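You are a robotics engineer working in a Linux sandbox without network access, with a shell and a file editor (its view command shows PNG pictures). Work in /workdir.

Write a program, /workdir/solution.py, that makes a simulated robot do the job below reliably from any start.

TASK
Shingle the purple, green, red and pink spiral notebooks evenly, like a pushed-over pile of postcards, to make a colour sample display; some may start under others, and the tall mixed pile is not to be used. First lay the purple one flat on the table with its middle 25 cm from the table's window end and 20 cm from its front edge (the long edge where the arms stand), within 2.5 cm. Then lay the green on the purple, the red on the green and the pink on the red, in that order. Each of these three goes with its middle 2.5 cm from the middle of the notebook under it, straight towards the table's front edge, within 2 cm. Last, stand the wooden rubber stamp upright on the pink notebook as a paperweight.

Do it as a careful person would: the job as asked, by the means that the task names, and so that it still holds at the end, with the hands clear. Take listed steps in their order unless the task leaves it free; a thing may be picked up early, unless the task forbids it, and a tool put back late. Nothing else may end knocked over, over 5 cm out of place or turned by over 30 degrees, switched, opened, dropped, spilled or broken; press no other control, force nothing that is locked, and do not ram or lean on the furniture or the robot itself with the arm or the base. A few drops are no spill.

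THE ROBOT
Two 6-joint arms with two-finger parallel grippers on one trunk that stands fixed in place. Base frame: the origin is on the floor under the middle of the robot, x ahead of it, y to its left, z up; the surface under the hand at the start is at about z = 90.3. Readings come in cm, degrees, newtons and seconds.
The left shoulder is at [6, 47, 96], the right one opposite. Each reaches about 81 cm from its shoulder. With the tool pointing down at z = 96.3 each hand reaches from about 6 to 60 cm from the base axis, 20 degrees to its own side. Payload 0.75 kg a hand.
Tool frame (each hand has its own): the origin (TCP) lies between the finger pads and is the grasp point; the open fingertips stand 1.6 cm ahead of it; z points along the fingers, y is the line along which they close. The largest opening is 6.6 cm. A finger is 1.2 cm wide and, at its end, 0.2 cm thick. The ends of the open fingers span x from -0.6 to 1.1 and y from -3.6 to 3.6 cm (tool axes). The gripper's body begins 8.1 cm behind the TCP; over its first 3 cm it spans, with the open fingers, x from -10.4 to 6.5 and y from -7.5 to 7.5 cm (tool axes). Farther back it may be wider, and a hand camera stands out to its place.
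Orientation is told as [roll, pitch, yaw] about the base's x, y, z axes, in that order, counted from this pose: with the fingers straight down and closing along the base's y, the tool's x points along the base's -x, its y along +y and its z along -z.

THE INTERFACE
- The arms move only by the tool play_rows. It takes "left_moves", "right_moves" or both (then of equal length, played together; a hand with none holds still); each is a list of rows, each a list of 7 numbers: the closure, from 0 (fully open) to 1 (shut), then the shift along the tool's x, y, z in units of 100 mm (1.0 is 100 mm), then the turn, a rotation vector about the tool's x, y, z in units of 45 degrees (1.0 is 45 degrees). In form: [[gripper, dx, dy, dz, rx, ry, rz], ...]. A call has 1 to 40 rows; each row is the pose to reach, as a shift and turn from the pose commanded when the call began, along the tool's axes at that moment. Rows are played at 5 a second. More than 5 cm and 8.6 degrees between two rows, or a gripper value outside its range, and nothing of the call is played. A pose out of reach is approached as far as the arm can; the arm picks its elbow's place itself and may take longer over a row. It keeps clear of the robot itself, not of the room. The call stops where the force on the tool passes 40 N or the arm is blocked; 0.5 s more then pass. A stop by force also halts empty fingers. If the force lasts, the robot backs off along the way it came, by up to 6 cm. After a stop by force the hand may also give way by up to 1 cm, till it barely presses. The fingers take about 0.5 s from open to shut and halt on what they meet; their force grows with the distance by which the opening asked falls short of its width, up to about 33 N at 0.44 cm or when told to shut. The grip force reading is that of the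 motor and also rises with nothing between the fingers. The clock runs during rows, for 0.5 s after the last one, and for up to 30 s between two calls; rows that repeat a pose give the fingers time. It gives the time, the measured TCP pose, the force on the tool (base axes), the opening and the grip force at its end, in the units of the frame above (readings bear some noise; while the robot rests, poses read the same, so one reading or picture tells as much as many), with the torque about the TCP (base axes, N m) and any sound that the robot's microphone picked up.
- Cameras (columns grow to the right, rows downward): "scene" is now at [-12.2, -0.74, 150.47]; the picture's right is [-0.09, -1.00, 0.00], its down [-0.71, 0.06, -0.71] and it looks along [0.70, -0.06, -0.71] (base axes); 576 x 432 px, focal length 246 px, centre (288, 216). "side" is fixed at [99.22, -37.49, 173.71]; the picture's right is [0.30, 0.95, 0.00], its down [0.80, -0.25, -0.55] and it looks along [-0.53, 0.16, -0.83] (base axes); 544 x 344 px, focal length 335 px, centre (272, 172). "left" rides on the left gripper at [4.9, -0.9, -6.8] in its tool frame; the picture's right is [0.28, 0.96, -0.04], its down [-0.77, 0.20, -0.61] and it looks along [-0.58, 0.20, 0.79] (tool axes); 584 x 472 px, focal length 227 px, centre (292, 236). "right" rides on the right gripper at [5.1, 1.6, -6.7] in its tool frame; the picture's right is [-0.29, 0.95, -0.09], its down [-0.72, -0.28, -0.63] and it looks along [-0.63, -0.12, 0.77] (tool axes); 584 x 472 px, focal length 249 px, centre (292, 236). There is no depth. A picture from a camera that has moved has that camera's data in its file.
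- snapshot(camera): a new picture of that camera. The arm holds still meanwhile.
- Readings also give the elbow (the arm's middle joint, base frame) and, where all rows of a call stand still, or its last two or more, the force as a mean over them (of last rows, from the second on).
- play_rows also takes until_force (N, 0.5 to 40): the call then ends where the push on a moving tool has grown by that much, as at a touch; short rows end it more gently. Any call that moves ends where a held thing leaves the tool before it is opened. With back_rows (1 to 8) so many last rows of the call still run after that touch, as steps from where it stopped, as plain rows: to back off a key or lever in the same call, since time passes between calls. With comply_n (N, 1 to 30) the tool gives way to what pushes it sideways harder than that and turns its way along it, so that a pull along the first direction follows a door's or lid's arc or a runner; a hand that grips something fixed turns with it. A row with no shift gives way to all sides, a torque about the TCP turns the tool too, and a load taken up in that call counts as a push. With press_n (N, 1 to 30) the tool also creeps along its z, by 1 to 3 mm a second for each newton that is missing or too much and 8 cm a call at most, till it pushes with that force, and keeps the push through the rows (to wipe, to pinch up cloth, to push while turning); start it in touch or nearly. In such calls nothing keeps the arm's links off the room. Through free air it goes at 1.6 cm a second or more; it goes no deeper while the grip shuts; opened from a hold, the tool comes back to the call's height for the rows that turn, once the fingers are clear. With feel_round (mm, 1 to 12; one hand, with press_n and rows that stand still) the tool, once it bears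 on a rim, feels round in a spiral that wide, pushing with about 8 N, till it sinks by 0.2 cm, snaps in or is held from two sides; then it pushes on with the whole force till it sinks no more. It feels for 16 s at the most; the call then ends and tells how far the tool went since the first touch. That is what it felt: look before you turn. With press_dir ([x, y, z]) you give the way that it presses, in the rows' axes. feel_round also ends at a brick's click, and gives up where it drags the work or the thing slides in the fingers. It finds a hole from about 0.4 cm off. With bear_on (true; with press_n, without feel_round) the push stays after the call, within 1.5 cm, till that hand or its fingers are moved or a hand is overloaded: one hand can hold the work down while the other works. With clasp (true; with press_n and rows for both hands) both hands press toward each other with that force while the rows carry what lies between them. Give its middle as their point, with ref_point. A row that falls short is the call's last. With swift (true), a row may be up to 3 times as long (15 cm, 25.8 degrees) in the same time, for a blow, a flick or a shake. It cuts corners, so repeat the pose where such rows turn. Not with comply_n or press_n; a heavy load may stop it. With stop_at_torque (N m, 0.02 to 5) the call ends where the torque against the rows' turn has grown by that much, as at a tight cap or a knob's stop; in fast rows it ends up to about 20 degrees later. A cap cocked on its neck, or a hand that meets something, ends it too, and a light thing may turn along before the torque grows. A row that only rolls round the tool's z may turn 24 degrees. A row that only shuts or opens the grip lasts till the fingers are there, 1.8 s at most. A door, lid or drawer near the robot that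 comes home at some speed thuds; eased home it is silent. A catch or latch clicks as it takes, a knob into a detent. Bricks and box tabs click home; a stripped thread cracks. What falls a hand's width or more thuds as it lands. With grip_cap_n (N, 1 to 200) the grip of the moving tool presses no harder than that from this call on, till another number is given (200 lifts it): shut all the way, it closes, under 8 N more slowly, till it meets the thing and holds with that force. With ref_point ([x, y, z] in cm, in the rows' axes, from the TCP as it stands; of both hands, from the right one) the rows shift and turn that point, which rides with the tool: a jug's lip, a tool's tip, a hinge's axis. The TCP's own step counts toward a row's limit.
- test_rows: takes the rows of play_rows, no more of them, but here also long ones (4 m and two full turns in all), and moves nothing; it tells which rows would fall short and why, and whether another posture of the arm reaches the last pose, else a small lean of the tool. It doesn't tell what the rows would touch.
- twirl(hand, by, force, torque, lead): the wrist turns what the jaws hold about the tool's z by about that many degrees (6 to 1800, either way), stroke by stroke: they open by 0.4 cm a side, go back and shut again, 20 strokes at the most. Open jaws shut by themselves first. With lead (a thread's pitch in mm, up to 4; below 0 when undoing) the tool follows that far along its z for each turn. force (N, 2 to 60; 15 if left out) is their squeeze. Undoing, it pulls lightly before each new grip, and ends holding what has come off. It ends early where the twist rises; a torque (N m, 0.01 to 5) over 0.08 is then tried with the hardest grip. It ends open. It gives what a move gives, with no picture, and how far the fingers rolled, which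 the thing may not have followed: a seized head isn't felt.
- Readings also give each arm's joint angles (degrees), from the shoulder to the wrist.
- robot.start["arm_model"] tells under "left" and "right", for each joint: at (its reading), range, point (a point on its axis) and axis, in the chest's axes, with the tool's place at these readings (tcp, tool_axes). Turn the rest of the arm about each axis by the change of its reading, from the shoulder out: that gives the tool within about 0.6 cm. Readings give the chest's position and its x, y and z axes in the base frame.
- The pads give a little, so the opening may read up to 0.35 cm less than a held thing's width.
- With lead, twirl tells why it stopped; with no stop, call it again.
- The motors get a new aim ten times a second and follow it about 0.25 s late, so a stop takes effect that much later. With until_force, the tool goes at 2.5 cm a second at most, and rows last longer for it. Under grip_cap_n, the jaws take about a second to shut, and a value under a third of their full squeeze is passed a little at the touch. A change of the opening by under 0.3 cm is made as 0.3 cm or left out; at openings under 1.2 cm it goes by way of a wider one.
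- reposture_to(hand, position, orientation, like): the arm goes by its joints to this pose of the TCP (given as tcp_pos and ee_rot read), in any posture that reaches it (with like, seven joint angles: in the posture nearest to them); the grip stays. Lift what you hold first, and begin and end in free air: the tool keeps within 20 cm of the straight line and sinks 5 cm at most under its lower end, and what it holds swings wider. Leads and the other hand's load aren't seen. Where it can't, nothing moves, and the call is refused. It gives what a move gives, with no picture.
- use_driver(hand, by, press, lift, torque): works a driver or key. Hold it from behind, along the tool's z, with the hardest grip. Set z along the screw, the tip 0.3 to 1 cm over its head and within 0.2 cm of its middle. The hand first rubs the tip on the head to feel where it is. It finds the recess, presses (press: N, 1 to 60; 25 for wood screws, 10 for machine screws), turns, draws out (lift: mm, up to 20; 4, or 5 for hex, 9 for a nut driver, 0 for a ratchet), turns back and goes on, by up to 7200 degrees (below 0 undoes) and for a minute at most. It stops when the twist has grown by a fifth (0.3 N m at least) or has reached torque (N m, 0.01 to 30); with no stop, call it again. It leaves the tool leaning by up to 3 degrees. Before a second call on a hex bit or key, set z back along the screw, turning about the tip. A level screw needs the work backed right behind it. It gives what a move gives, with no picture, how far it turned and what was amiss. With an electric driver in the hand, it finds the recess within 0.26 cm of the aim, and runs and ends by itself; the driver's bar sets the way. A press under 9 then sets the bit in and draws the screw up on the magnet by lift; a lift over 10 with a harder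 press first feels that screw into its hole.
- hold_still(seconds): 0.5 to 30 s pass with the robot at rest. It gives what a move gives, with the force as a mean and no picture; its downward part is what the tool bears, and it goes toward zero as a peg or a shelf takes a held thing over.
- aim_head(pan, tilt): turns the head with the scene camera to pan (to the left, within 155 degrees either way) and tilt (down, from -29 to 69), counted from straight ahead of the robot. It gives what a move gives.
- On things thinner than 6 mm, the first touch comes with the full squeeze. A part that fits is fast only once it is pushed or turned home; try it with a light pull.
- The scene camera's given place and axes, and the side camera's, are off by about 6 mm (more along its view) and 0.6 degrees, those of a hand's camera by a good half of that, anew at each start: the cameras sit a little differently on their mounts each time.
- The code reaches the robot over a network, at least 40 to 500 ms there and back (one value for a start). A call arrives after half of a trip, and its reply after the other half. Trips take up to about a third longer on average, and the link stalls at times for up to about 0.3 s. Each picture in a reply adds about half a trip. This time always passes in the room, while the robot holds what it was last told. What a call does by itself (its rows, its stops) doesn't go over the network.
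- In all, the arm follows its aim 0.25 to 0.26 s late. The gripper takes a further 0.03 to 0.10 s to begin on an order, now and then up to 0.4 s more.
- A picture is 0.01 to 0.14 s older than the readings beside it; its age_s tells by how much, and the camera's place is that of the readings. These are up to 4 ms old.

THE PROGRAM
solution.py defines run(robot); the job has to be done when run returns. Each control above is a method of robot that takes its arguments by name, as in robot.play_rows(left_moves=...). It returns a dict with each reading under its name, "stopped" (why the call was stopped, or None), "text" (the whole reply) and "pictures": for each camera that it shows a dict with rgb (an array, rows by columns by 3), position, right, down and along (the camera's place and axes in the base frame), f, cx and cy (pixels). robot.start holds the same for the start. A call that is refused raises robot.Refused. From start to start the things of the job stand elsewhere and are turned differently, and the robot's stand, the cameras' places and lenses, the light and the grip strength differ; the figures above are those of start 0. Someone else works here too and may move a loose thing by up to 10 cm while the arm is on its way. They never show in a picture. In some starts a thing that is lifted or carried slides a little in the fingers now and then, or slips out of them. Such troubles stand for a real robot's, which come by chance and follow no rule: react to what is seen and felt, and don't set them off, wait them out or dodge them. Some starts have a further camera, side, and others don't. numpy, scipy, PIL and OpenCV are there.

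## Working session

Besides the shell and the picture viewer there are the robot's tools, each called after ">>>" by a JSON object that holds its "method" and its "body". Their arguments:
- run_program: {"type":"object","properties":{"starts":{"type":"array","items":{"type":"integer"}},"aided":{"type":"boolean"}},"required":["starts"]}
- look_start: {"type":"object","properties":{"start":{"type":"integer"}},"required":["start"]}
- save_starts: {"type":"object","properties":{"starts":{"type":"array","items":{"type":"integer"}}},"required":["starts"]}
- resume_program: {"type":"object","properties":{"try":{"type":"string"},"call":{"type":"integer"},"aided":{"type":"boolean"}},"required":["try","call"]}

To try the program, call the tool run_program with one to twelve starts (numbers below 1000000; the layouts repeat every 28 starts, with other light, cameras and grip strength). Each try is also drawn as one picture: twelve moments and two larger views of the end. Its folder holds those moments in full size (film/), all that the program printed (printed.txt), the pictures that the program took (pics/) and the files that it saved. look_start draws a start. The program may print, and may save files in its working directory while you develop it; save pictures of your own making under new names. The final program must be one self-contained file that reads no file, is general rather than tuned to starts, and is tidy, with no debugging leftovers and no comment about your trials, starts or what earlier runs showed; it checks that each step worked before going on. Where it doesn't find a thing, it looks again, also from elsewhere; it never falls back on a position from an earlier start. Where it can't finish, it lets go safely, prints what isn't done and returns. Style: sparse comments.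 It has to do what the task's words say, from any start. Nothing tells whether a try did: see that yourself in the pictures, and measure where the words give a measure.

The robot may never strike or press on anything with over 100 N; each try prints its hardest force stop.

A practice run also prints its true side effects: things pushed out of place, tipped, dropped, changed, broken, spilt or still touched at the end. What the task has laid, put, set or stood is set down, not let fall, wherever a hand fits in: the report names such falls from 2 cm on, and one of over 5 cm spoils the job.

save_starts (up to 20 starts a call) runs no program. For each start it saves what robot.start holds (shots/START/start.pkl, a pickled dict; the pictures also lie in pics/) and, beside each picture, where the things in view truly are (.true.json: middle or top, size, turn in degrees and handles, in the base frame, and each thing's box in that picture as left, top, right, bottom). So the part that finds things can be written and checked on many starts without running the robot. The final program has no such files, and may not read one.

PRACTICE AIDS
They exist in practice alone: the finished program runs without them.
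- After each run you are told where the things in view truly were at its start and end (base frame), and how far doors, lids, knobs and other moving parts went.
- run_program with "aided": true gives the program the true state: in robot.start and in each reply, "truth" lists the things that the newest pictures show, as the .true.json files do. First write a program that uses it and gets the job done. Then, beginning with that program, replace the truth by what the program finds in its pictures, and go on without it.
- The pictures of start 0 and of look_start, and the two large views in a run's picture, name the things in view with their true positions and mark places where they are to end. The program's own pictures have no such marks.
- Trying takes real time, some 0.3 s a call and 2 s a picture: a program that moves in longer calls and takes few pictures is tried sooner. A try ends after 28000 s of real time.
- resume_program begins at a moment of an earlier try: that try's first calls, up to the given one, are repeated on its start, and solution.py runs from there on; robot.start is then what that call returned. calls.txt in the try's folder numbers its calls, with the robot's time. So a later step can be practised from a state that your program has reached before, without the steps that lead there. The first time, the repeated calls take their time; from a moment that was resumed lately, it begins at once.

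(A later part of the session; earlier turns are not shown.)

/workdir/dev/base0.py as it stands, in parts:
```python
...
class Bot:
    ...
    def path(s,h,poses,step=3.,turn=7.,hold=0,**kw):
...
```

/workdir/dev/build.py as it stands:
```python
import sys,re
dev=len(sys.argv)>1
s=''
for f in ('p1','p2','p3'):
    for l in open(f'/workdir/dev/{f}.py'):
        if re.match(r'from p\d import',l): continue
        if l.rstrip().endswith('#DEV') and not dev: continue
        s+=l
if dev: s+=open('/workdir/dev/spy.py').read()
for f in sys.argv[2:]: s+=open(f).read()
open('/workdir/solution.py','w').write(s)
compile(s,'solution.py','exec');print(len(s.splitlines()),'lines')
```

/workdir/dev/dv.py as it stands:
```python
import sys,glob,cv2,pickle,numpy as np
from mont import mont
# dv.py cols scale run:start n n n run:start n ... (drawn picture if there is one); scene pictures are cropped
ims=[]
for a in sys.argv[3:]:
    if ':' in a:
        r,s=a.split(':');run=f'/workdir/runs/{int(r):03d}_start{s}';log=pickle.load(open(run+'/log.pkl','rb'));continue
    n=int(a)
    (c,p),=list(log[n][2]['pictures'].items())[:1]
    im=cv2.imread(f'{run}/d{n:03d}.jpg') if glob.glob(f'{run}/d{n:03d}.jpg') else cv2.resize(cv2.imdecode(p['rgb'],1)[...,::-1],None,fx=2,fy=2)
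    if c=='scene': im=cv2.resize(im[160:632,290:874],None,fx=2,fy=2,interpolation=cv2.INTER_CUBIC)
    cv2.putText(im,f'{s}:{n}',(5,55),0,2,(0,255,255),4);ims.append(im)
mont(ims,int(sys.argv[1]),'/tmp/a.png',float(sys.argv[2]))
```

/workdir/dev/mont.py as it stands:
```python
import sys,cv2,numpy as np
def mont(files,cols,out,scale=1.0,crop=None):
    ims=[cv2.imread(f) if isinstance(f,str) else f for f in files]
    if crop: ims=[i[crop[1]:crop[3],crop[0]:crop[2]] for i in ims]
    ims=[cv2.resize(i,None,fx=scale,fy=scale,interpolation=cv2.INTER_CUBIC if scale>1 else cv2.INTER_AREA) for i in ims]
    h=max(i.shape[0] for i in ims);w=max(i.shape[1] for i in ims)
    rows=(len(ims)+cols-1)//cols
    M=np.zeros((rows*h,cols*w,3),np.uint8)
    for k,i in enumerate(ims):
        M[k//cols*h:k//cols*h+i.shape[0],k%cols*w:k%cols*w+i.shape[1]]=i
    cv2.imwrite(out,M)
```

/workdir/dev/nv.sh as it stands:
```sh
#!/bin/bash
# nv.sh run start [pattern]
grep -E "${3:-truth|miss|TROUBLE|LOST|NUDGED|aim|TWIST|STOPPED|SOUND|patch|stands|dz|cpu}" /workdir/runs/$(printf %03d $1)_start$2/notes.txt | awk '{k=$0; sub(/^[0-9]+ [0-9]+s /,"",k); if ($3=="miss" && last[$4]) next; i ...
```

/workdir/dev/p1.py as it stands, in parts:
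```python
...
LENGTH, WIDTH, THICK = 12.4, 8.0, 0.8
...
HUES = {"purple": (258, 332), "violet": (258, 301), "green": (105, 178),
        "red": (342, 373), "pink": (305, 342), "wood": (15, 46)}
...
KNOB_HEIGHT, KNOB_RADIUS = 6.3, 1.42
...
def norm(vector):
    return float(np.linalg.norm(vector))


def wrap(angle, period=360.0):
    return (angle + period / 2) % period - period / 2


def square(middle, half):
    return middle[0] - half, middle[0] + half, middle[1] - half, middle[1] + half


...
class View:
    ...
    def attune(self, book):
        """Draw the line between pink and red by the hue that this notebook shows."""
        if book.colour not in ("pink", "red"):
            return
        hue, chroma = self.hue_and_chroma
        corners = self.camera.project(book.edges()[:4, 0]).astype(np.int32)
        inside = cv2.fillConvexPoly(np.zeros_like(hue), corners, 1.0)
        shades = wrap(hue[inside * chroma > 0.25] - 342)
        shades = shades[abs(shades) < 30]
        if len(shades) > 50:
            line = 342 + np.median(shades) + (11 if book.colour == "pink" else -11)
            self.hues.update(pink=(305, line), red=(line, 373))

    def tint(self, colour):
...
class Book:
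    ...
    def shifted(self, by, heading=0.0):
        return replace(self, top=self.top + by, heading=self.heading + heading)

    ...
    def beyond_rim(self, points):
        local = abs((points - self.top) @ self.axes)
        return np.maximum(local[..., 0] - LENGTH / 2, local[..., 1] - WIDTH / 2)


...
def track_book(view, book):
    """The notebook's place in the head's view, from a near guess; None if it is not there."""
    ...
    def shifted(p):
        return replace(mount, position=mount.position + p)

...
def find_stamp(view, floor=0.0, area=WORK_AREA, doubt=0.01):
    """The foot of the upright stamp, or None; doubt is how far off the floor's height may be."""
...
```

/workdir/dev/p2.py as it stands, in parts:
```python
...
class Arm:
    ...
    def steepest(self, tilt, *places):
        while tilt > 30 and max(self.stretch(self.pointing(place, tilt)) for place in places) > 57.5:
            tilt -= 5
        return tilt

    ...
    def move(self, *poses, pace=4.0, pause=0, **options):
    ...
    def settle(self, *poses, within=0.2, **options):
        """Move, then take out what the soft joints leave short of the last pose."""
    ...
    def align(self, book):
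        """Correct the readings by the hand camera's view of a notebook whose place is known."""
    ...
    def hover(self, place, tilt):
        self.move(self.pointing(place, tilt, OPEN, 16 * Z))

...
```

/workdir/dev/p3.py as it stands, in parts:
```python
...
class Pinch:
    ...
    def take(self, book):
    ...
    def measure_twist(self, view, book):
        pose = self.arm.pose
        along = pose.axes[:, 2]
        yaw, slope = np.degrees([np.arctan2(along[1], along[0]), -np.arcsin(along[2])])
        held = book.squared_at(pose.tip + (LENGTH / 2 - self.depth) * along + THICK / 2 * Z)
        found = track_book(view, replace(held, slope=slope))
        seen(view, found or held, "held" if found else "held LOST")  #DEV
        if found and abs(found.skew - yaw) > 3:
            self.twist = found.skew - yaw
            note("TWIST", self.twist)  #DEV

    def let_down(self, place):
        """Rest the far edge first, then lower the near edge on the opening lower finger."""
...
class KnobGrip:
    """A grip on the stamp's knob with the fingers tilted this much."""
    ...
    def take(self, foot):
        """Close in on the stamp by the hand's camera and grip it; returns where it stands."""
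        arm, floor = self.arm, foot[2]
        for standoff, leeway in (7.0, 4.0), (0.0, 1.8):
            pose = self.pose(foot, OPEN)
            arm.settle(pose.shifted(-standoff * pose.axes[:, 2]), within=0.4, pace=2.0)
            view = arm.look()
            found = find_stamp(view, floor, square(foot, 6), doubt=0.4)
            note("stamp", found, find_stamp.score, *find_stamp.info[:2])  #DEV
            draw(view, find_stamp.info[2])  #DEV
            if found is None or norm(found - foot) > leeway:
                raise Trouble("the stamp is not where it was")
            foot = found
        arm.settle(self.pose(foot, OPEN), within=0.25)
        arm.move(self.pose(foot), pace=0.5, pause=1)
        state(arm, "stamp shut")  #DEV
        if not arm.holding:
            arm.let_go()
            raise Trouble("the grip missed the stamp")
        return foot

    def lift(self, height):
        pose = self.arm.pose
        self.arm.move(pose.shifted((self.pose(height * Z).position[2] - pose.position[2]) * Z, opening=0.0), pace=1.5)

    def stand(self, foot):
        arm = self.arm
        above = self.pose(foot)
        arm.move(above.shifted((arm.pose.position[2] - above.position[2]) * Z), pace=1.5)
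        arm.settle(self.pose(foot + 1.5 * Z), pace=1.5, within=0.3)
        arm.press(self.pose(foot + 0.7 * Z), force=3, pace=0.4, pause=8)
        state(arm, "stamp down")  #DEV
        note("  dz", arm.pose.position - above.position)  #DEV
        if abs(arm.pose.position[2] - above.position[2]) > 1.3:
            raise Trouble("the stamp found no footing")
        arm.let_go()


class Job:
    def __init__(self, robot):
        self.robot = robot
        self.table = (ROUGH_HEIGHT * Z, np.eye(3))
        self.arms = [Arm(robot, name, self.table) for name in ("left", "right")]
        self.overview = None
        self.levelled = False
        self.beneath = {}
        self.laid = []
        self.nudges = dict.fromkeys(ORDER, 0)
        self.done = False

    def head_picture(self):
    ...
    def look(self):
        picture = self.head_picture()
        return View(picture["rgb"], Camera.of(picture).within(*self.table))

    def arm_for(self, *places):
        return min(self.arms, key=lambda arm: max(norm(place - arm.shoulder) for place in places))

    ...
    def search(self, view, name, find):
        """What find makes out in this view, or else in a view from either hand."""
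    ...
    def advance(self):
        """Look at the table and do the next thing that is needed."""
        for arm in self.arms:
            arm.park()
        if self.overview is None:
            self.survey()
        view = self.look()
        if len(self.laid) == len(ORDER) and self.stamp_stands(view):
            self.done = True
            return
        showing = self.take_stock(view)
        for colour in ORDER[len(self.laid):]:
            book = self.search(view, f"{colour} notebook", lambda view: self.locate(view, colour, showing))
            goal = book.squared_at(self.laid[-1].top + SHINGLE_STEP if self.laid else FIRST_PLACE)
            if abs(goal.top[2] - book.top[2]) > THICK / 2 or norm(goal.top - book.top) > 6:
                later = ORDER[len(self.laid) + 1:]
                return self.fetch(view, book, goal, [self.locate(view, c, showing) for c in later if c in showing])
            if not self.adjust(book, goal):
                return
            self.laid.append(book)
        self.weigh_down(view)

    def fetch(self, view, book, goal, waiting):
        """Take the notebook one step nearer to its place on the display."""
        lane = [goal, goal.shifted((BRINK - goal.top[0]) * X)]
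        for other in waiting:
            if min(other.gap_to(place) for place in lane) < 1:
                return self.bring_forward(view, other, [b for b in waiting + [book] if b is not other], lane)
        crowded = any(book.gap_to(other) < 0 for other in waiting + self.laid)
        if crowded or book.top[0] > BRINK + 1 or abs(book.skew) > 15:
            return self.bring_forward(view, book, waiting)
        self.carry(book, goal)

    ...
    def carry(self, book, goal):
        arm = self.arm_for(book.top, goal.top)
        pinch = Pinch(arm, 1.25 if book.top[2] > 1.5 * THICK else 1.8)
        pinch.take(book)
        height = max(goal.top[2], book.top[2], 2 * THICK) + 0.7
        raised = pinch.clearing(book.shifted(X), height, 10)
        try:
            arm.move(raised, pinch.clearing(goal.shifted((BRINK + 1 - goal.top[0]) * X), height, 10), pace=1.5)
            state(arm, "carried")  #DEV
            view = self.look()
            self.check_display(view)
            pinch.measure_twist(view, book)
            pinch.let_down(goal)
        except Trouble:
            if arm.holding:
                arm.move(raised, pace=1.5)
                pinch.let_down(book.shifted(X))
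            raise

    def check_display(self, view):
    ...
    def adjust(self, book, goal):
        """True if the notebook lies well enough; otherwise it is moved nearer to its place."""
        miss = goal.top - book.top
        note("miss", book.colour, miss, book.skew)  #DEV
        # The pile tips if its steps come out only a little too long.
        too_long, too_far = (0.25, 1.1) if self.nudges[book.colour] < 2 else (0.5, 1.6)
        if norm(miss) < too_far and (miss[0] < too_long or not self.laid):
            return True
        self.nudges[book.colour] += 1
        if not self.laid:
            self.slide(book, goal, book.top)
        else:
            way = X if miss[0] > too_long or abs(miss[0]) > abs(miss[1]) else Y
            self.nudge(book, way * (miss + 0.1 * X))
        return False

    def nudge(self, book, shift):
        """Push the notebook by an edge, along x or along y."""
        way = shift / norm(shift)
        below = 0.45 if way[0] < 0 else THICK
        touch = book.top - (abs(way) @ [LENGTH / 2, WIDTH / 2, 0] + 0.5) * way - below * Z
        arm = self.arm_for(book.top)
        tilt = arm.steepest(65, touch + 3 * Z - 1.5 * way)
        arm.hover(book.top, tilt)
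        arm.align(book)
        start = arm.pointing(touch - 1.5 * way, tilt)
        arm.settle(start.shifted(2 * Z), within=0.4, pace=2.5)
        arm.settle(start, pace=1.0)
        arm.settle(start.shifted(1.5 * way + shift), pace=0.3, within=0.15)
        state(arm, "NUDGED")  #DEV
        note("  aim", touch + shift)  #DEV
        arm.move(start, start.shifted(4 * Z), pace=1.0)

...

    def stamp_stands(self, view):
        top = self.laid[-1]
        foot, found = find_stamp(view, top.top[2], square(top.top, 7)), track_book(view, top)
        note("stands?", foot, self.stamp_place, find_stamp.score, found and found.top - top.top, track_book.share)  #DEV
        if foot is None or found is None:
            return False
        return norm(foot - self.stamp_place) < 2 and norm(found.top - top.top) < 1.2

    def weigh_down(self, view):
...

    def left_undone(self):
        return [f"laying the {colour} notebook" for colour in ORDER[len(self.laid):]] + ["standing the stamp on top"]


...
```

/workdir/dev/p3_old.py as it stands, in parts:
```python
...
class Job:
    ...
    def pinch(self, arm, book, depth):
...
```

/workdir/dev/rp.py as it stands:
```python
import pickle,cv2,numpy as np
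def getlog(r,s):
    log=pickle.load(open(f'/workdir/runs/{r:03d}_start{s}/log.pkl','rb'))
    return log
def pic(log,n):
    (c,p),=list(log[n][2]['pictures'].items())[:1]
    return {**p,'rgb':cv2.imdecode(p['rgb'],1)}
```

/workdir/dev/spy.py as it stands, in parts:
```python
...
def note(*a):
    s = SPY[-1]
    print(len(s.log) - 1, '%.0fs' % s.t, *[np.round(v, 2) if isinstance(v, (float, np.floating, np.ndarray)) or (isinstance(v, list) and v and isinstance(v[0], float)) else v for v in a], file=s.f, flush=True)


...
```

```bash
cd /workdir/dev && cat > tl.py <<'E'
import sys
from p2 import *
from rp import *
np.set_printoptions(precision=1,suppress=True,linewidth=220)
r,s,a,b=map(int,sys.argv[1:5]);log=getlog(r,s)
tr=log[0][2]['truth'];tab=[t for t in tr if 'table' in t['name']][0];zt=tab['top'][2]
top=sorted([t for t in tr if t['name']=='spiral notebook' and zt+.7<t['centre'][2]<zt+2],key=lambda t:t['centre'][1])
v=np.array(top[1]['centre'])-top[0]['centre'];v[2]=0;v/=norm(v);u=np.array([v[1],-v[0],0]);O=np.array(tab['top'])-28*u+25*v;R=np.column_stack([u,v,Z]);yaw=np.degrees(np.arctan2(u[1],u[0]))
prev=[]
for n in range(a,b+1):
    name,k,o=log[n];h='left' if 'left_moves' in k else 'right'
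    T=[f"{t['name'][0]}{R.T@(t['centre']-O)} y{wrap(t['yaw']-yaw+90,180):.0f} t{t['tilt']}" for t in o.get('truth',[]) if t['name'] in('spiral notebook','rubber stamp') and (R.T@(t['centre']-O))[1]>-62]
    x=f"{h[0]} rows{len(k[h+'_moves'])} {'P' if 'press_n' in k else ''} tcp{R.T@(o[h+'_tcp_pos']-O)} F{np.array(o[h+'_wrist_force'])} o{o[h+'_opening']}" if name=='play_rows' else k
    print(n,'%.1f'%o.get('time_s',0),x,*[t for t in T if t not in prev],o.get('stopped') or '');prev=T
E
python3 tl.py 11 9 181 190 | tr -s ' '; python3 - <<'E'
import sys;sys.path.insert(0,'/workdir/dev')
from rp import *
log=getlog(11,9)
for n in (185,186,187,188): print(log[n][2]['text'][:200].replace('\n',' | '),'...',log[n][2]['text'][-150:].replace('\n',' | '))
E
python3 dv.py 3 0.45 11:9 181 189 316
```

```text
181 0.0 {'camera': 'scene'} s[ 20.2 -26.2 0.4] y2 t0 s[ 17.7 -26.8 1.2] y2 t0 s[ 15.1 -27. 2. ] y2 t0 s[ 12.5 -26.4 2.7] y3 t0 r[ 30.5 -24.6 6.8] y-50 t2 
182 315.7 r rows12 tcp[ 15.1 -26.4 8.6] F[12.5 9.4 3.8] o2.26 s[ 17.7 -26.9 1.2] y2 t1 s[ 14.7 -27. 1.9] y1 t1 s[ 6.2 -25.9 2.1] y-13 t15 r[ 15. -26.9 6.3] y-40 t1 
183 316.9 r rows2 tcp[ 14.5 -26.6 9.8] F[ 0.9 -0.4 -10.5] o2.26 s[ 17.6 -26.9 1.2] y2 t0 s[ 14.5 -27. 2. ] y0 t0 s[ 5. -25.8 1.8] y-14 t16 r[ 14.4 -27.2 7.5] y-40 t1 
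184 317.9 r rows1 tcp[ 14.6 -26.6 11.3] F[ 1.2 -1. -8.7] o2.26 s[ 3.1 -25.9 1.2] y-14 t16 r[ 14.5 -27.1 9.1] y-40 t1 
185 320.7 r rows10 P tcp[ 14.8 -26.1 10.3] F[0.6 2.5 7.2] o2.26 s[ 1.3 -25.8 0.4] y-16 t0 r[ 14.8 -26.6 8.1] y-40 t4 
186 323.9 r rows6 tcp[ 14.8 -26. 10.3] F[-1.2 0.5 0.2] o6.59 r[ 15. -26.2 6.3] y-40 t0 
187 325.7 r rows5 tcp[ 12.2 -29. 13.6] F[10.6 10.1 0.6] o6.59 
188 328.1 r rows8 tcp[ 5.2 -54. 22.1] F[ 1.7 1.4 -8.5] o6.59 
189 0.0 {'camera': 'scene'} 
190 332.1 r rows8 tcp[ 5.1 -34.9 16.3] F[-0.2 -0.1 6.8] o6.59 
time_s: 320.7 | left_tcp_pos: [28.12, 42.31, 111.74] | left_ee_rot: [-1.1, -9.5, 0.2] | left_wrist_force: [8.8, -2.8, 4.9] | left_mean force: [8.32, -3.05, 5.28] | left_ft_torque: [-0.03, -0.28, 0.07] | left_open ... s z of: [170.0, -180.0] | chest position: [0.01, 0.01, 96.0] | chest axes: [[1.0, 0.0, 0.0], [0.0, 1.0, 0.0], [0.0, 0.0, 1.0]] | head pan, tilt: [0.1, 48.0]
time_s: 323.9 | left_tcp_pos: [28.12, 42.31, 111.74] | left_ee_rot: [-1.1, -9.5, 0.2] | left_wrist_force: [8.3, -2.9, 5.0] | left_mean force: [8.61, -3.2, 5.18] | left_ft_torque: [0.0, -0.28, 0.02] | left_opening ... s z of: [170.0, -180.0] | chest position: [0.01, 0.01, 96.0] | chest axes: [[1.0, 0.0, 0.0], [0.0, 1.0, 0.0], [0.0, 0.0, 1.0]] | head pan, tilt: [0.1, 48.0]
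time_s: 325.7 | left_tcp_pos: [28.12, 42.31, 111.74] | left_ee_rot: [-1.1, -9.5, 0.2] | left_wrist_force: [9.7, -3.5, 5.4] | left_ft_torque: [0.02, -0.21, 0.02] | left_opening: 6.6 | left_grasp_force: 0.1 | left_jo ... s z of: [170.0, -170.0] | chest position: [0.01, 0.01, 96.0] | chest axes: [[1.0, 0.0, 0.0], [0.0, 1.0, 0.0], [0.0, 0.0, 1.0]] | head pan, tilt: [0.1, 48.0]
time_s: 328.1 | left_tcp_pos: [28.12, 42.31, 111.74] | left_ee_rot: [-1.1, -9.5, 0.2] | left_wrist_force: [7.8, -3.3, 5.8] | left_ft_torque: [0.02, -0.25, 0.02] | left_opening: 6.6 | left_grasp_force: 0.0 | left_jo ... s z of: [150.0, -190.0] | chest position: [0.01, 0.01, 96.0] | chest axes: [[1.0, 0.0, 0.0], [0.0, 1.0, 0.0], [0.0, 0.0, 1.0]] | head pan, tilt: [0.1, 48.0]
```

View /tmp/a.png

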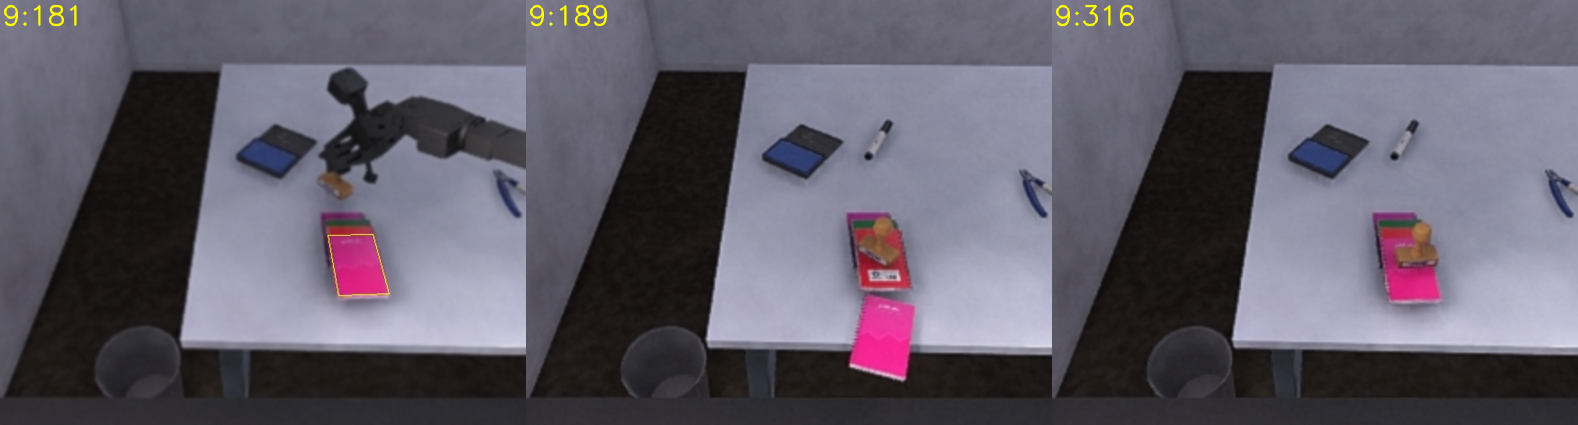

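```bash
cd /workdir/dev && python3 - <<'E'
s=open('p1.py').read()
s=s.replace('''        shades = wrap(hue[inside * chroma > 0.25] - 342)
        shades = shades[abs(shades) < 30]
        if len(shades) > 50:
            line = 342 + np.median(shades) + (11 if book.colour == "pink" else -11)
            self.hues.update(pink=(305, line), red=(line, 373))
''','''        (low, line), (_, high) = HUES["pink"], HUES["red"]
        side = 1 if book.colour == "red" else -1
        shades = side * wrap(hue[inside * chroma > 0.25] - line)
        shades = shades[abs(shades) < 30]
        if len(shades) > 50 and np.median(shades) > -3:
            line += side * (np.median(shades) - 11)
            self.hues.update(pink=(low, line), red=(line, high))
''')
open('p1.py','w').write(s)

s=open('p3.py').read()
s=s.replace("square(foot, 6), doubt=0.4","square(foot, leeway + 1), doubt=0.4")
a=s.index('    def lift(self, height)');b=s.index('        arm.settle(self.pose(foot + 1.5 * Z)')
s=s[:a]+'''    def lift(self, height):
        pose = self.arm.pose
        rise = self.pose(height * Z).position[2] - pose.position[2]
        self.arm.settle(pose.shifted(rise * Z, opening=0.0), pace=1.5, within=0.4)

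    def stand(self, foot, height):
        arm = self.arm
        arm.move(self.pose(foot + (height - foot[2]) * Z), pace=1.5)
'''+s[b:]
s=s.replace("above.position","self.pose(foot).position")
s=s.replace("[LENGTH / 2, WIDTH / 2, 0] + 0.5) * way","[LENGTH / 2, WIDTH / 2, 0]) * way").replace("(abs(way) @ [LENGTH / 2, WIDTH / 2, 0]) * way","way * [LENGTH / 2, WIDTH / 2, 0]")
s=s.replace('''            self.nudge(book, way * (miss + 0.1 * X))''','''            self.nudge(book, way * (miss + 0.15 * self.nudges[book.colour] * np.sign(miss)))''')
a=s.index('    def stamp_stands');b=s.index('    def left_undone')
s=s[:a]+'''    def locate_stamp(self, view):
        """The stamp's foot, on the display or on the table."""
        for book in reversed(self.laid):
            foot = find_stamp(view, book.top[2], square(book.top, 9))
            if foot is not None and book.beyond_rim(foot) < -0.5:
                return foot
        return find_stamp(view)

    def stamp_stands(self, view):
        top = self.laid[-1]
        foot, found = self.locate_stamp(view), track_book(view, top)
        note("stands?", foot, self.stamp_place, find_stamp.score, found and found.top - top.top, track_book.share)  #DEV
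        if foot is None or found is None:
            return False
        return norm(foot - self.stamp_place) < 2 and norm(found.top - top.top) < 1.2

    def move_stamp(self, foot, goal, landmark):
        note("stamp", foot, find_stamp.score, *find_stamp.info[:2])  #DEV
        arm = self.arm_for(foot, goal)
        height = len(self.laid) * THICK + 1.8
        knobs = [place + (height - place[2] + KNOB_HEIGHT) * Z for place in (foot, goal)]
        grip = KnobGrip(arm, arm.steepest(50, *knobs))
        arm.hover(landmark.top, grip.tilt)
        arm.align(landmark)
        foot = grip.take(foot)
        try:
            grip.lift(height)
            self.check_display(self.look())
            grip.stand(goal, height)
        except Trouble:
            if arm.holding:
                grip.lift(height)
                grip.stand(foot, height)
            raise

'''+s[b:]
s=s.replace('''        self.weigh_down(view)
''','''        self.move_stamp(self.search(view, "upright stamp", self.locate_stamp), self.stamp_place, self.laid[-1])
''')
s=s.replace('''        for other in waiting:
            if min(''','''        foot = self.locate_stamp(view)
        if self.stamp_home is None:
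            self.stamp_home = foot
        elif foot is not None and norm(foot - self.stamp_home) > 4 and goal.beyond_rim(foot) < 2:
            return self.move_stamp(foot, self.stamp_home, book)
        for other in waiting:
            if min(''')
s=s.replace('''        self.done = False
''','''        self.stamp_home = None
        self.done = False
''')
s=s.replace('''        if found and abs(found.skew - yaw) > 3:''','''        if found: note("resid", self.arm.name, found.top - held.top, found.skew - yaw)  #DEV
        if found and abs(found.skew - yaw) > 3:''')
open('p3.py','w').write(s)
E
python3 build.py dev; sed -i 's/truth|miss|TROUBLE|LOST|NUDGED|aim|TWIST|STOPPED|SOUND|patch|stands|dz|cpu/resid|miss|TROUBLE|LOST|NUDGED|TWIST|STOPPED|SOUND|stands|dz/' nv.sh
```

```text
1073 lines
```

>>> {"method": "run_program", "body": {"starts": [11,12,13,14], "aided": true}}

```text
start 11: the program ran to its end; ended at 301 s after 206 calls; force stops 0; side effects: none; picture: runs/012_start11/film.png
truly, at the start (base frame, cm): spiral notebook middle [39.4, -23.6, 90.3], turned -90.0 degrees; packing table window end top [55.4, -10.3, 89.2], turned -90.0 degrees; spiral notebook middle [40.9, -23.6, 89.5], turned -90.0 degrees; spiral notebook middle [39.3, 3.4, 90.3], turned -90.0 degrees; spiral notebook middle [40.8, 3.8, 89.5], turned -90.0 degrees; rubber stamp middle [59.4, -23.3, 93.1], turned -170.0 degrees; notebook cover middle [39.3, 3.6, 90.7], turned to -0.0 degrees (shut 0.0, open 185.0); notebook cover middle [40.8, 3.6, 89.9], turned to -0.0 degrees (shut 0.0, open 185.0); tape end middle [38.8, -56.8, 99.7], its own corners [[34.5, -55.6, 98.0], [34.5, -58.0, 98.0], [43.1, -58.0, 101.7], [43.1, -55.6, 101.7]], 100% lying open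; notebook cover middle [39.4, -23.4, 90.7], turned to -0.0 degrees (shut 0.0, open 185.0); notebook cover middle [40.9, -23.4, 89.9], turned to -0.0 degrees (shut 0.0, open 185.0); tape reel middle [44.2, -56.8, 96.5], turned to 0.1 degrees (shut 0.0, open 360.0); tape dispenser middle [42.2, -56.8, 93.8], turned -90.0 degrees; nipper handle middle [67.5, -47.9, 89.7], turned to -0.0 degrees (shut 0.0, open 16.0); notebook cover middle [65.2, -59.6, 93.9], turned to -0.0 degrees (shut 0.0, open 185.0); spiral notebook middle [65.2, -59.5, 93.5], turned -83.0 degrees
truly, at the end (base frame, cm): spiral notebook middle [47.9, -10.6, 89.5], turned -87.0 degrees; packing table window end top [55.4, -10.3, 89.2], turned -90.0 degrees; spiral notebook middle [46.2, -11.1, 90.3], turned -88.0 degrees; spiral notebook middle [44.5, -11.6, 91.1], turned -88.0 degrees; spiral notebook middle [42.8, -11.5, 91.9], turned -89.0 degrees; rubber stamp middle [43.1, -11.8, 96.3], turned -150.0 degrees; tape reel middle [44.2, -56.8, 96.5], turned to 0.1 degrees (shut 0.0, open 360.0); tape dispenser middle [42.2, -56.8, 93.8], turned -90.0 degrees; notebook cover middle [42.8, -11.7, 92.3], turned to -0.0 degrees (shut 0.0, open 185.0); notebook cover middle [44.5, -11.4, 91.5], turned to -0.0 degrees (shut 0.0, open 185.0); notebook cover middle [46.2, -11.0, 90.7], turned to -0.0 degrees (shut 0.0, open 185.0); notebook cover middle [47.9, -10.4, 89.9], turned to -0.0 degrees (shut 0.0, open 185.0); notebook cover middle [65.2, -59.6, 93.9], turned to -0.0 degrees (shut 0.0, open 185.0); spiral notebook middle [65.2, -59.5, 93.5], turned -83.0 degrees
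truly, parts that move: notebook cover turns from 0 (shut) to 185 (open) degrees: -0 at the start, -0 to -0 on the way, -0 at the end; notebook cover turns from 0 (shut) to 185 (open) degrees: -0 at the start, -0 to -0 on the way, -0 at the end; notebook cover turns from 0 (shut) to 185 (open) degrees: -0 at the start, -0 to -0 on the way, -0 at the end; notebook cover turns from 0 (shut) to 185 (open) degrees: -0 at the start, -0 to -0 on the way, -0 at the end; tape reel turns from 0 (shut) to 360 (open) degrees: 0.1 at the start, 0.1 to 0.1 on the way, 0.1 at the end; nipper handle turns from 0 (shut) to 16 (open) degrees: -0 at the start, -0 to -0 on the way, -0 at the end; notebook cover turns from 0 (shut) to 185 (open) degrees: -0 at the start, -0 to -0 on the way, -0 at the end; notebook cover turns from 0 (shut) to 185 (open) degrees: -0 at the start, -0 to -0 on the way, -0 at the end
Done.

start 12: the program ran to its end; ended at 338 s after 210 calls; force stops 0; side effects: none; picture: runs/012_start12/film.png
truly, at the start (base frame, cm): spiral notebook middle [41.1, -20.6, 91.2], turned -85.0 degrees; packing table window end top [55.9, -6.1, 90.1], turned -85.0 degrees; spiral notebook middle [42.6, -20.5, 90.4], turned -85.0 degrees; spiral notebook middle [38.8, 6.3, 91.2], turned -85.0 degrees; spiral notebook middle [40.2, 6.7, 90.4], turned -85.0 degrees; rubber stamp middle [61.4, -25.7, 94.0], turned -145.0 degrees; notebook cover middle [41.1, -20.5, 91.6], turned to -0.0 degrees (shut 0.0, open 185.0); notebook cover middle [42.6, -20.3, 90.8], turned to -0.0 degrees (shut 0.0, open 185.0); notebook cover middle [38.7, 6.4, 91.6], turned to -0.0 degrees (shut 0.0, open 185.0); notebook cover middle [40.2, 6.6, 90.8], turned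 to -0.0 degrees (shut 0.0, open 185.0); tape end middle [43.3, -53.8, 100.7], its own corners [[38.8, -53.0, 99.0], [39.0, -55.4, 99.0], [47.7, -54.7, 102.6], [47.5, -52.3, 102.6]], 100% lying open; tape reel middle [48.6, -53.4, 97.4], turned to 0.1 degrees (shut 0.0, open 360.0); tape dispenser middle [46.6, -53.6, 94.7], turned -85.0 degrees; wire nippers middle [63.3, -42.4, 90.6], turned -99.0 degrees; nipper handle middle [61.3, -46.1, 90.6], turned to -0.0 degrees (shut 0.0, open 16.0); spiral notebook middle [69.8, -54.3, 94.4], turned -79.0 degrees
truly, at the end (base frame, cm): spiral notebook middle [48.2, -7.0, 90.4], turned -85.0 degrees; packing table window end top [55.9, -6.1, 90.1], turned -85.0 degrees; spiral notebook middle [46.1, -7.4, 91.2], turned -86.0 degrees; spiral notebook middle [43.6, -7.9, 92.0], turned -84.0 degrees; spiral notebook middle [41.0, -8.0, 92.8], turned -83.0 degrees; rubber stamp middle [43.5, -8.5, 97.2], turned -121.0 degrees; tape reel middle [48.6, -53.4, 97.4], turned to 0.1 degrees (shut 0.0, open 360.0); tape dispenser middle [46.6, -53.6, 94.7], turned -85.0 degrees; nipper handle middle [61.3, -46.1, 90.6], turned to -0.0 degrees (shut 0.0, open 16.0); notebook cover middle [41.1, -8.1, 93.2], turned to -0.0 degrees (shut 0.0, open 185.0); wire nippers middle [63.3, -42.4, 90.6], turned -99.0 degrees; notebook cover middle [43.5, -7.7, 92.4], turned to -0.0 degrees (shut 0.0, open 185.0); notebook cover middle [46.1, -7.2, 91.6], turned to -0.0 degrees (shut 0.0, open 185.0)
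truly, parts that move: notebook cover turns from 0 (shut) to 185 (open) degrees: -0 at the start, -0 to -0 on the way, -0 at the end; notebook cover turns from 0 (shut) to 185 (open) degrees: -0 at the start, -0 to -0 on the way, -0 at the end; notebook cover turns from 0 (shut) to 185 (open) degrees: -0 at the start, -0 to -0 on the way, -0 at the end; notebook cover turns from 0 (shut) to 185 (open) degrees: -0 at the start, -0 to -0 on the way, -0 at the end; tape reel turns from 0 (shut) to 360 (open) degrees: 0.1 at the start, 0.1 to 0.1 on the way, 0.1 at the end; nipper handle turns from 0 (shut) to 16 (open) degrees: -0 at the start, -0 to -0 on the way, -0 at the end; notebook cover turns from 0 (shut) to 185 (open) degrees: -0 at the start, -0 to -0 on the way, -0 at the end; notebook cover turns from 0 (shut) to 185 (open) degrees: -0 at the start, -0 to -0 on the way, -0 at the end
Done.

start 13: the program ran to its end; ended at 349 s after 207 calls; force stops 0; side effects: none; picture: runs/012_start13/film.png
truly, at the start (base frame, cm): spiral notebook middle [36.4, -23.8, 90.4], turned -94.0 degrees; packing table window end top [53.3, -11.8, 89.3], turned -94.0 degrees; spiral notebook middle [37.9, -23.9, 89.6], turned -94.0 degrees; spiral notebook middle [38.3, 3.1, 90.4], turned -94.0 degrees; spiral notebook middle [39.8, 3.4, 89.6], turned -94.0 degrees; rubber stamp middle [61.6, -30.1, 93.2], turned 45.0 degrees; notebook cover middle [36.4, -23.6, 90.8], turned to -0.0 degrees (shut 0.0, open 185.0); notebook cover middle [37.9, -23.8, 90.0], turned to -0.0 degrees (shut 0.0, open 185.0); notebook cover middle [38.3, 3.3, 90.8], turned to -0.0 degrees (shut 0.0, open 185.0); notebook cover middle [39.8, 3.2, 90.0], turned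 to -0.0 degrees (shut 0.0, open 185.0); wire nippers middle [59.5, -43.7, 89.8], turned -120.0 degrees; nipper handle middle [56.4, -46.4, 89.8], turned to -0.0 degrees (shut 0.0, open 16.0); tape reel middle [38.8, -57.3, 96.6], turned to 0.1 degrees (shut 0.0, open 360.0); tape dispenser middle [36.8, -57.2, 93.9], turned -94.0 degrees; spiral notebook middle [59.5, -61.5, 93.6], turned -88.0 degrees; notebook cover middle [59.5, -61.7, 94.0], turned to -0.0 degrees (shut 0.0, open 185.0)
truly, at the end (base frame, cm): spiral notebook middle [46.0, -11.1, 89.6], turned -93.0 degrees; packing table window end top [53.3, -11.8, 89.3], turned -94.0 degrees; spiral notebook middle [44.0, -10.9, 90.4], turned -98.0 degrees; spiral notebook middle [41.5, -10.8, 91.2], turned -92.0 degrees; spiral notebook middle [39.3, -10.5, 92.0], turned -94.0 degrees; rubber stamp middle [40.9, -11.5, 96.4], turned 73.0 degrees; tape end middle [33.4, -56.9, 99.8], its own corners [[29.1, -55.4, 98.1], [28.9, -57.8, 98.1], [37.6, -58.5, 101.8], [37.8, -56.1, 101.8]], 100% lying open; tape reel middle [38.8, -57.3, 96.6], turned to 0.1 degrees (shut 0.0, open 360.0); tape dispenser middle [36.8, -57.2, 93.9], turned -94.0 degrees; nipper handle middle [56.4, -46.4, 89.8], turned to -0.0 degrees (shut 0.0, open 16.0); wire nippers middle [59.5, -43.7, 89.8], turned -120.0 degrees; notebook cover middle [59.5, -61.7, 94.0], turned to -0.0 degrees (shut 0.0, open 185.0); spiral notebook middle [59.5, -61.5, 93.6], turned -88.0 degrees; notebook cover middle [59.3, -62.1, 93.2], turned to -0.0 degrees (shut 0.0, open 185.0); spiral notebook middle [59.3, -62.3, 92.8], turned -87.0 degrees; notebook cover middle [59.3, -62.0, 92.4], turned to -0.0 degrees (shut 0.0, open 185.0)
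truly, parts that move: notebook cover turns from 0 (shut) to 185 (open) degrees: -0 at the start, -0 to -0 on the way, -0 at the end; notebook cover turns from 0 (shut) to 185 (open) degrees: -0 at the start, -0 to -0 on the way, -0 at the end; notebook cover turns from 0 (shut) to 185 (open) degrees: -0 at the start, -0 to -0 on the way, -0 at the end; notebook cover turns from 0 (shut) to 185 (open) degrees: -0 at the start, -0 to -0 on the way, -0 at the end; nipper handle turns from 0 (shut) to 16 (open) degrees: -0 at the start, -0 to -0 on the way, -0 at the end; tape reel turns from 0 (shut) to 360 (open) degrees: 0.1 at the start, 0.1 to 0.1 on the way, 0.1 at the end; notebook cover turns from 0 (shut) to 185 (open) degrees: -0 at the start, -0 to -0 on the way, -0 at the end; notebook cover turns from 0 (shut) to 185 (open) degrees: -0 at the start, -0 to -0 on the way, -0 at the end
Done.

start 14: the program ran to its end; ended at 333 s after 198 calls; force stops 0; side effects: none; picture: runs/012_start14/film.png
truly, at the start (base frame, cm): spiral notebook middle [39.4, -21.0, 90.8], turned -89.0 degrees; packing table window end top [55.2, -7.5, 89.7], turned -89.0 degrees; spiral notebook middle [40.9, -20.9, 90.0], turned -89.0 degrees; spiral notebook middle [38.9, 6.0, 90.8], turned -89.0 degrees; spiral notebook middle [40.4, 6.4, 90.0], turned -89.0 degrees; rubber stamp middle [58.8, -13.4, 93.6], turned 33.0 degrees; notebook cover middle [39.4, -20.8, 91.2], turned to -0.0 degrees (shut 0.0, open 185.0); notebook cover middle [40.9, -20.8, 90.4], turned to -0.0 degrees (shut 0.0, open 185.0); notebook cover middle [38.9, 6.2, 91.2], turned to -0.0 degrees (shut 0.0, open 185.0); notebook cover middle [40.4, 6.2, 90.4], turned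 to -0.0 degrees (shut 0.0, open 185.0); tape reel middle [44.8, -54.1, 97.0], turned to 0.1 degrees (shut 0.0, open 360.0); tape dispenser middle [42.8, -54.2, 94.3], turned -89.0 degrees; wire nippers middle [60.5, -45.3, 90.2], turned -100.0 degrees; nipper handle middle [58.5, -48.9, 90.2], turned to -0.0 degrees (shut 0.0, open 16.0); marker pen middle [75.9, -19.4, 90.6], turned -108.0 degrees
truly, at the end (base frame, cm): spiral notebook middle [47.0, -7.3, 90.0], turned -88.0 degrees; packing table window end top [55.2, -7.5, 89.7], turned -89.0 degrees; spiral notebook middle [45.6, -6.9, 90.8], turned -88.0 degrees; spiral notebook middle [43.5, -7.2, 91.6], turned -88.0 degrees; spiral notebook middle [41.4, -7.1, 92.4], turned -88.0 degrees; rubber stamp middle [42.3, -7.6, 96.7], turned 47.0 degrees; tape end middle [39.4, -54.2, 100.2], its own corners [[35.0, -53.1, 98.5], [35.0, -55.5, 98.5], [43.7, -55.4, 102.2], [43.7, -53.0, 102.2]], 100% lying open; tape reel middle [44.8, -54.1, 97.0], turned to 0.1 degrees (shut 0.0, open 360.0); tape dispenser middle [42.8, -54.2, 94.3], turned -89.0 degrees; nipper handle middle [58.5, -48.9, 90.2], turned to -0.0 degrees (shut 0.0, open 16.0); wire nippers middle [60.5, -45.3, 90.2], turned -100.0 degrees; notebook cover middle [41.4, -7.2, 92.8], turned to -0.0 degrees (shut 0.0, open 185.0); notebook cover middle [43.5, -7.0, 92.0], turned to -0.0 degrees (shut 0.0, open 185.0); notebook cover middle [45.6, -6.7, 91.2], turned to -0.0 degrees (shut 0.0, open 185.0)
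truly, parts that move: notebook cover turns from 0 (shut) to 185 (open) degrees: -0 at the start, -0 to -0 on the way, -0 at the end; notebook cover turns from 0 (shut) to 185 (open) degrees: -0 at the start, -0 to -0 on the way, -0 at the end; notebook cover turns from 0 (shut) to 185 (open) degrees: -0 at the start, -0 to -0 on the way, -0 at the end; notebook cover turns from 0 (shut) to 185 (open) degrees: -0 at the start, -0 to -0 on the way, -0 at the end; tape reel turns from 0 (shut) to 360 (open) degrees: 0.1 at the start, 0.1 to 0.1 on the way, 0.1 at the end; nipper handle turns from 0 (shut) to 16 (open) degrees: -0 at the start, -0 to -0 on the way, -0 at the end; notebook cover turns from 0 (shut) to 185 (open) degrees: -0 at the start, -0 to -0 on the way, -0 at the end; notebook cover turns from 0 (shut) to 185 (open) degrees: -0 at the start, -0 to -0 on the way, -0 at the end
Done.
```

```bash
cd /workdir/dev && cat > ls.py <<'E'
import re,sys,glob,numpy as np
np.set_printoptions(precision=2,suppress=True,linewidth=220)
A=[]
for d in sorted(sum([glob.glob(f'/workdir/runs/{int(r):03d}_*') for r in sys.argv[1:]],[])):
    out=[];res=None;ev=[]
    for l in open(d+'/notes.txt'):
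        m=re.match(r'\d+ \d+s resid (\w+) \[(.*?)\] (\S+)',l)
        if m: res=(m[1][0],np.array(m[2].split(),float),float(m[3]))
        m=re.match(r'\d+ \d+s held (LOST )?(\w+)',l)
        if m: col=m[2]; res=('?',np.full(3,np.nan),np.nan)
        m=re.match(r'\d+ \d+s miss (\w+) \[(.*?)\] (\S+)',l)
        if m and res and m[1]==col:
            e=-np.array(m[2].split(),float);out.append('%s(%.1f %.1f %.0f)>(%.1f %.1f %.0f)'%(res[0],*res[1][:2],res[2],*e[:2],float(m[3])));A.append([res[0]=='l',*res[1][:2],res[2],*e[:2],float(m[3])]);res=None
        if re.search('TROUBLE|NUDGED|TWIST|STOPPED|SOUND|(track|held) LOST',l): ev.append(' '.join(l.split()[:1]+l.split()[2:9]))
    print(d.split('/')[-1],*out,*ev)
A=np.array(A,float);print(np.nanmean(A,0),np.nanstd(A,0));A=A[~np.isnan(A).any(1)];print([round(np.corrcoef(A[:,i],A[:,i+3])[0,1],2) for i in (1,2,3)])
E
python3 ls.py 12
```

```text
012_start11 r(-0.0 0.2 -0)>(0.7 -0.3 3) r(-0.2 0.2 1)>(0.7 -0.6 2) r(0.3 0.2 1)>(0.8 -0.4 1) r(0.1 0.7 4)>(0.9 -0.3 0) 171 TWIST 3.57
012_start12 r(0.5 -0.1 0)>(0.3 -0.1 1) r(0.2 -0.2 0)>(0.3 -0.2 -1) r(0.1 -0.4 -1)>(-0.1 -0.3 1) r(0.8 -0.0 -0)>(-0.1 -0.2 2)
012_start13 r(0.6 0.2 1)>(0.5 0.3 2) r(0.5 0.2 0)>(-1.5 0.4 1) r(0.1 -0.0 4)>(0.0 -0.1 2) r(-0.0 -0.3 -1)>(0.4 -0.2 -0) 90 NUDGED right tip [ 11.91 -24.25 0.68] 145 TWIST 4.21
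012_start14 r(0.4 0.5 -1)>(0.1 0.0 1) r(0.3 0.3 0)>(1.0 0.4 1) r(0.1 -0.2 -1)>(0.4 -0.3 0) r(0.7 -0.3 -2)>(0.3 0.0 0)
[ 0.    0.29  0.06  0.37  0.29 -0.12  0.97] [0.   0.26 0.3  1.51 0.57 0.29 1.  ]
[np.float64(-0.37), np.float64(0.14), np.float64(0.2)]
```

```bash
cd /workdir/dev && python3 - <<'E'
s=open('p3.py').read()
s=s.replace('''            pinch.let_down(goal)
''','''            pinch.let_down(goal.shifted(-0.25 * X))
''')
s=s.replace("(0.25, 1.1) if","(0.25, 1.0) if")
open('p3.py','w').write(s)
E
python3 build.py dev; python3 tl.py 12 13 72 92 | tr -s ' ' | cut -c1-150
```

```text
1073 lines
72 116.5 r rows6 tcp[ -3.3 -38.9 4.1] F[ 1.4 2.8 -2.9] o0.7 s[ 20.7 -24.9 0.3] y1 t0 s[ 2.3 -39.4 2.1] y0 t13 s[ 12. -11.2 1.1] y0 t0 s[ 13.5 -10.8 0.
73 119.7 r rows12 tcp[ -2. -24.6 6.2] F[ 0.2 -12.1 3.3] o0.7 s[ 3.7 -24.9 4.4] y0 t11 
74 0.0 {'camera': 'scene'} 
75 122.9 r rows10 tcp[ 12.3 -24.6 7.6] F[-0.9 0.8 -9.5] o0.7 s[ 17.3 -24.8 4.4] y1 t26 
76 123.9 r rows1 tcp[ 12.5 -24.3 8.8] F[-0.3 -0.4 -9.3] o0.7 s[ 17.6 -24.3 5.7] y1 t26 
77 124.9 r rows1 tcp[ 12.6 -24.2 8.9] F[-0.9 1.2 -0.8] o0.7 s[ 17.7 -24.3 5.8] y0 t25 
78 125.8 r rows1 tcp[ 12.7 -24.3 8.8] F[-0.1 3.4 4. ] o0.7 s[ 17.7 -24.3 5.7] y0 t25 
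79 126.8 r rows1 tcp[ 12.6 -24.4 7.8] F[0.7 1.6 4.9] o0.7 s[ 17.6 -24.4 4.7] y0 t25 
80 130.1 r rows13 tcp[ 14.4 -24.8 4.4] F[-7. -9. -1.5] o6.56 s[ 18.1 -24.6 1.4] y1 t3 
81 132.3 r rows7 tcp[ 11.8 -24.5 3.8] F[10. 14. -1.6] o6.5 s[ 16.6 -24.4 1.1] y1 t0 
82 133.4 r rows2 tcp[ 8.8 -24.7 7.2] F[ 0.9 0.4 -8.5] o6.56 
83 137.2 r rows15 tcp[ 5.8 -59.2 23. ] F[ 1.7 0.9 -8. ] o6.56 
84 0.0 {'camera': 'scene'} 
85 141.1 r rows8 tcp[ 12.2 -29.9 16.5] F[ -9.7 -10. -5. ] o6.56 
86 0.0 {'camera': 'right'} 
87 143.6 r rows6 tcp[ 8.8 -25.3 4.5] F[1. 0.9 5.2] o0.0 
88 144.9 r rows3 tcp[ 8.8 -24.9 2.2] F[1.7 2. 5.9] o0.0 
89 147.9 r rows11 tcp[ 11.6 -25.2 1.8] F[-10.8 -10.3 -1.1] o0.0 s[ 18.3 -24.8 1.1] y-3 t0 
90 148.8 r rows1 tcp[ 11.9 -25.1 2.2] F[ -9.7 -10. -1.9] o0.0 s[ 18.6 -24.9 1.1] y-4 t0 
91 151.4 r rows9 tcp[ 8.9 -25.3 4.6] F[ 0.6 -0.4 -8.9] o0.0 
92 154.4 r rows11 tcp[ 5.8 -59.7 22.3] F[ 1.8 1.3 -6.7] o6.56 
```

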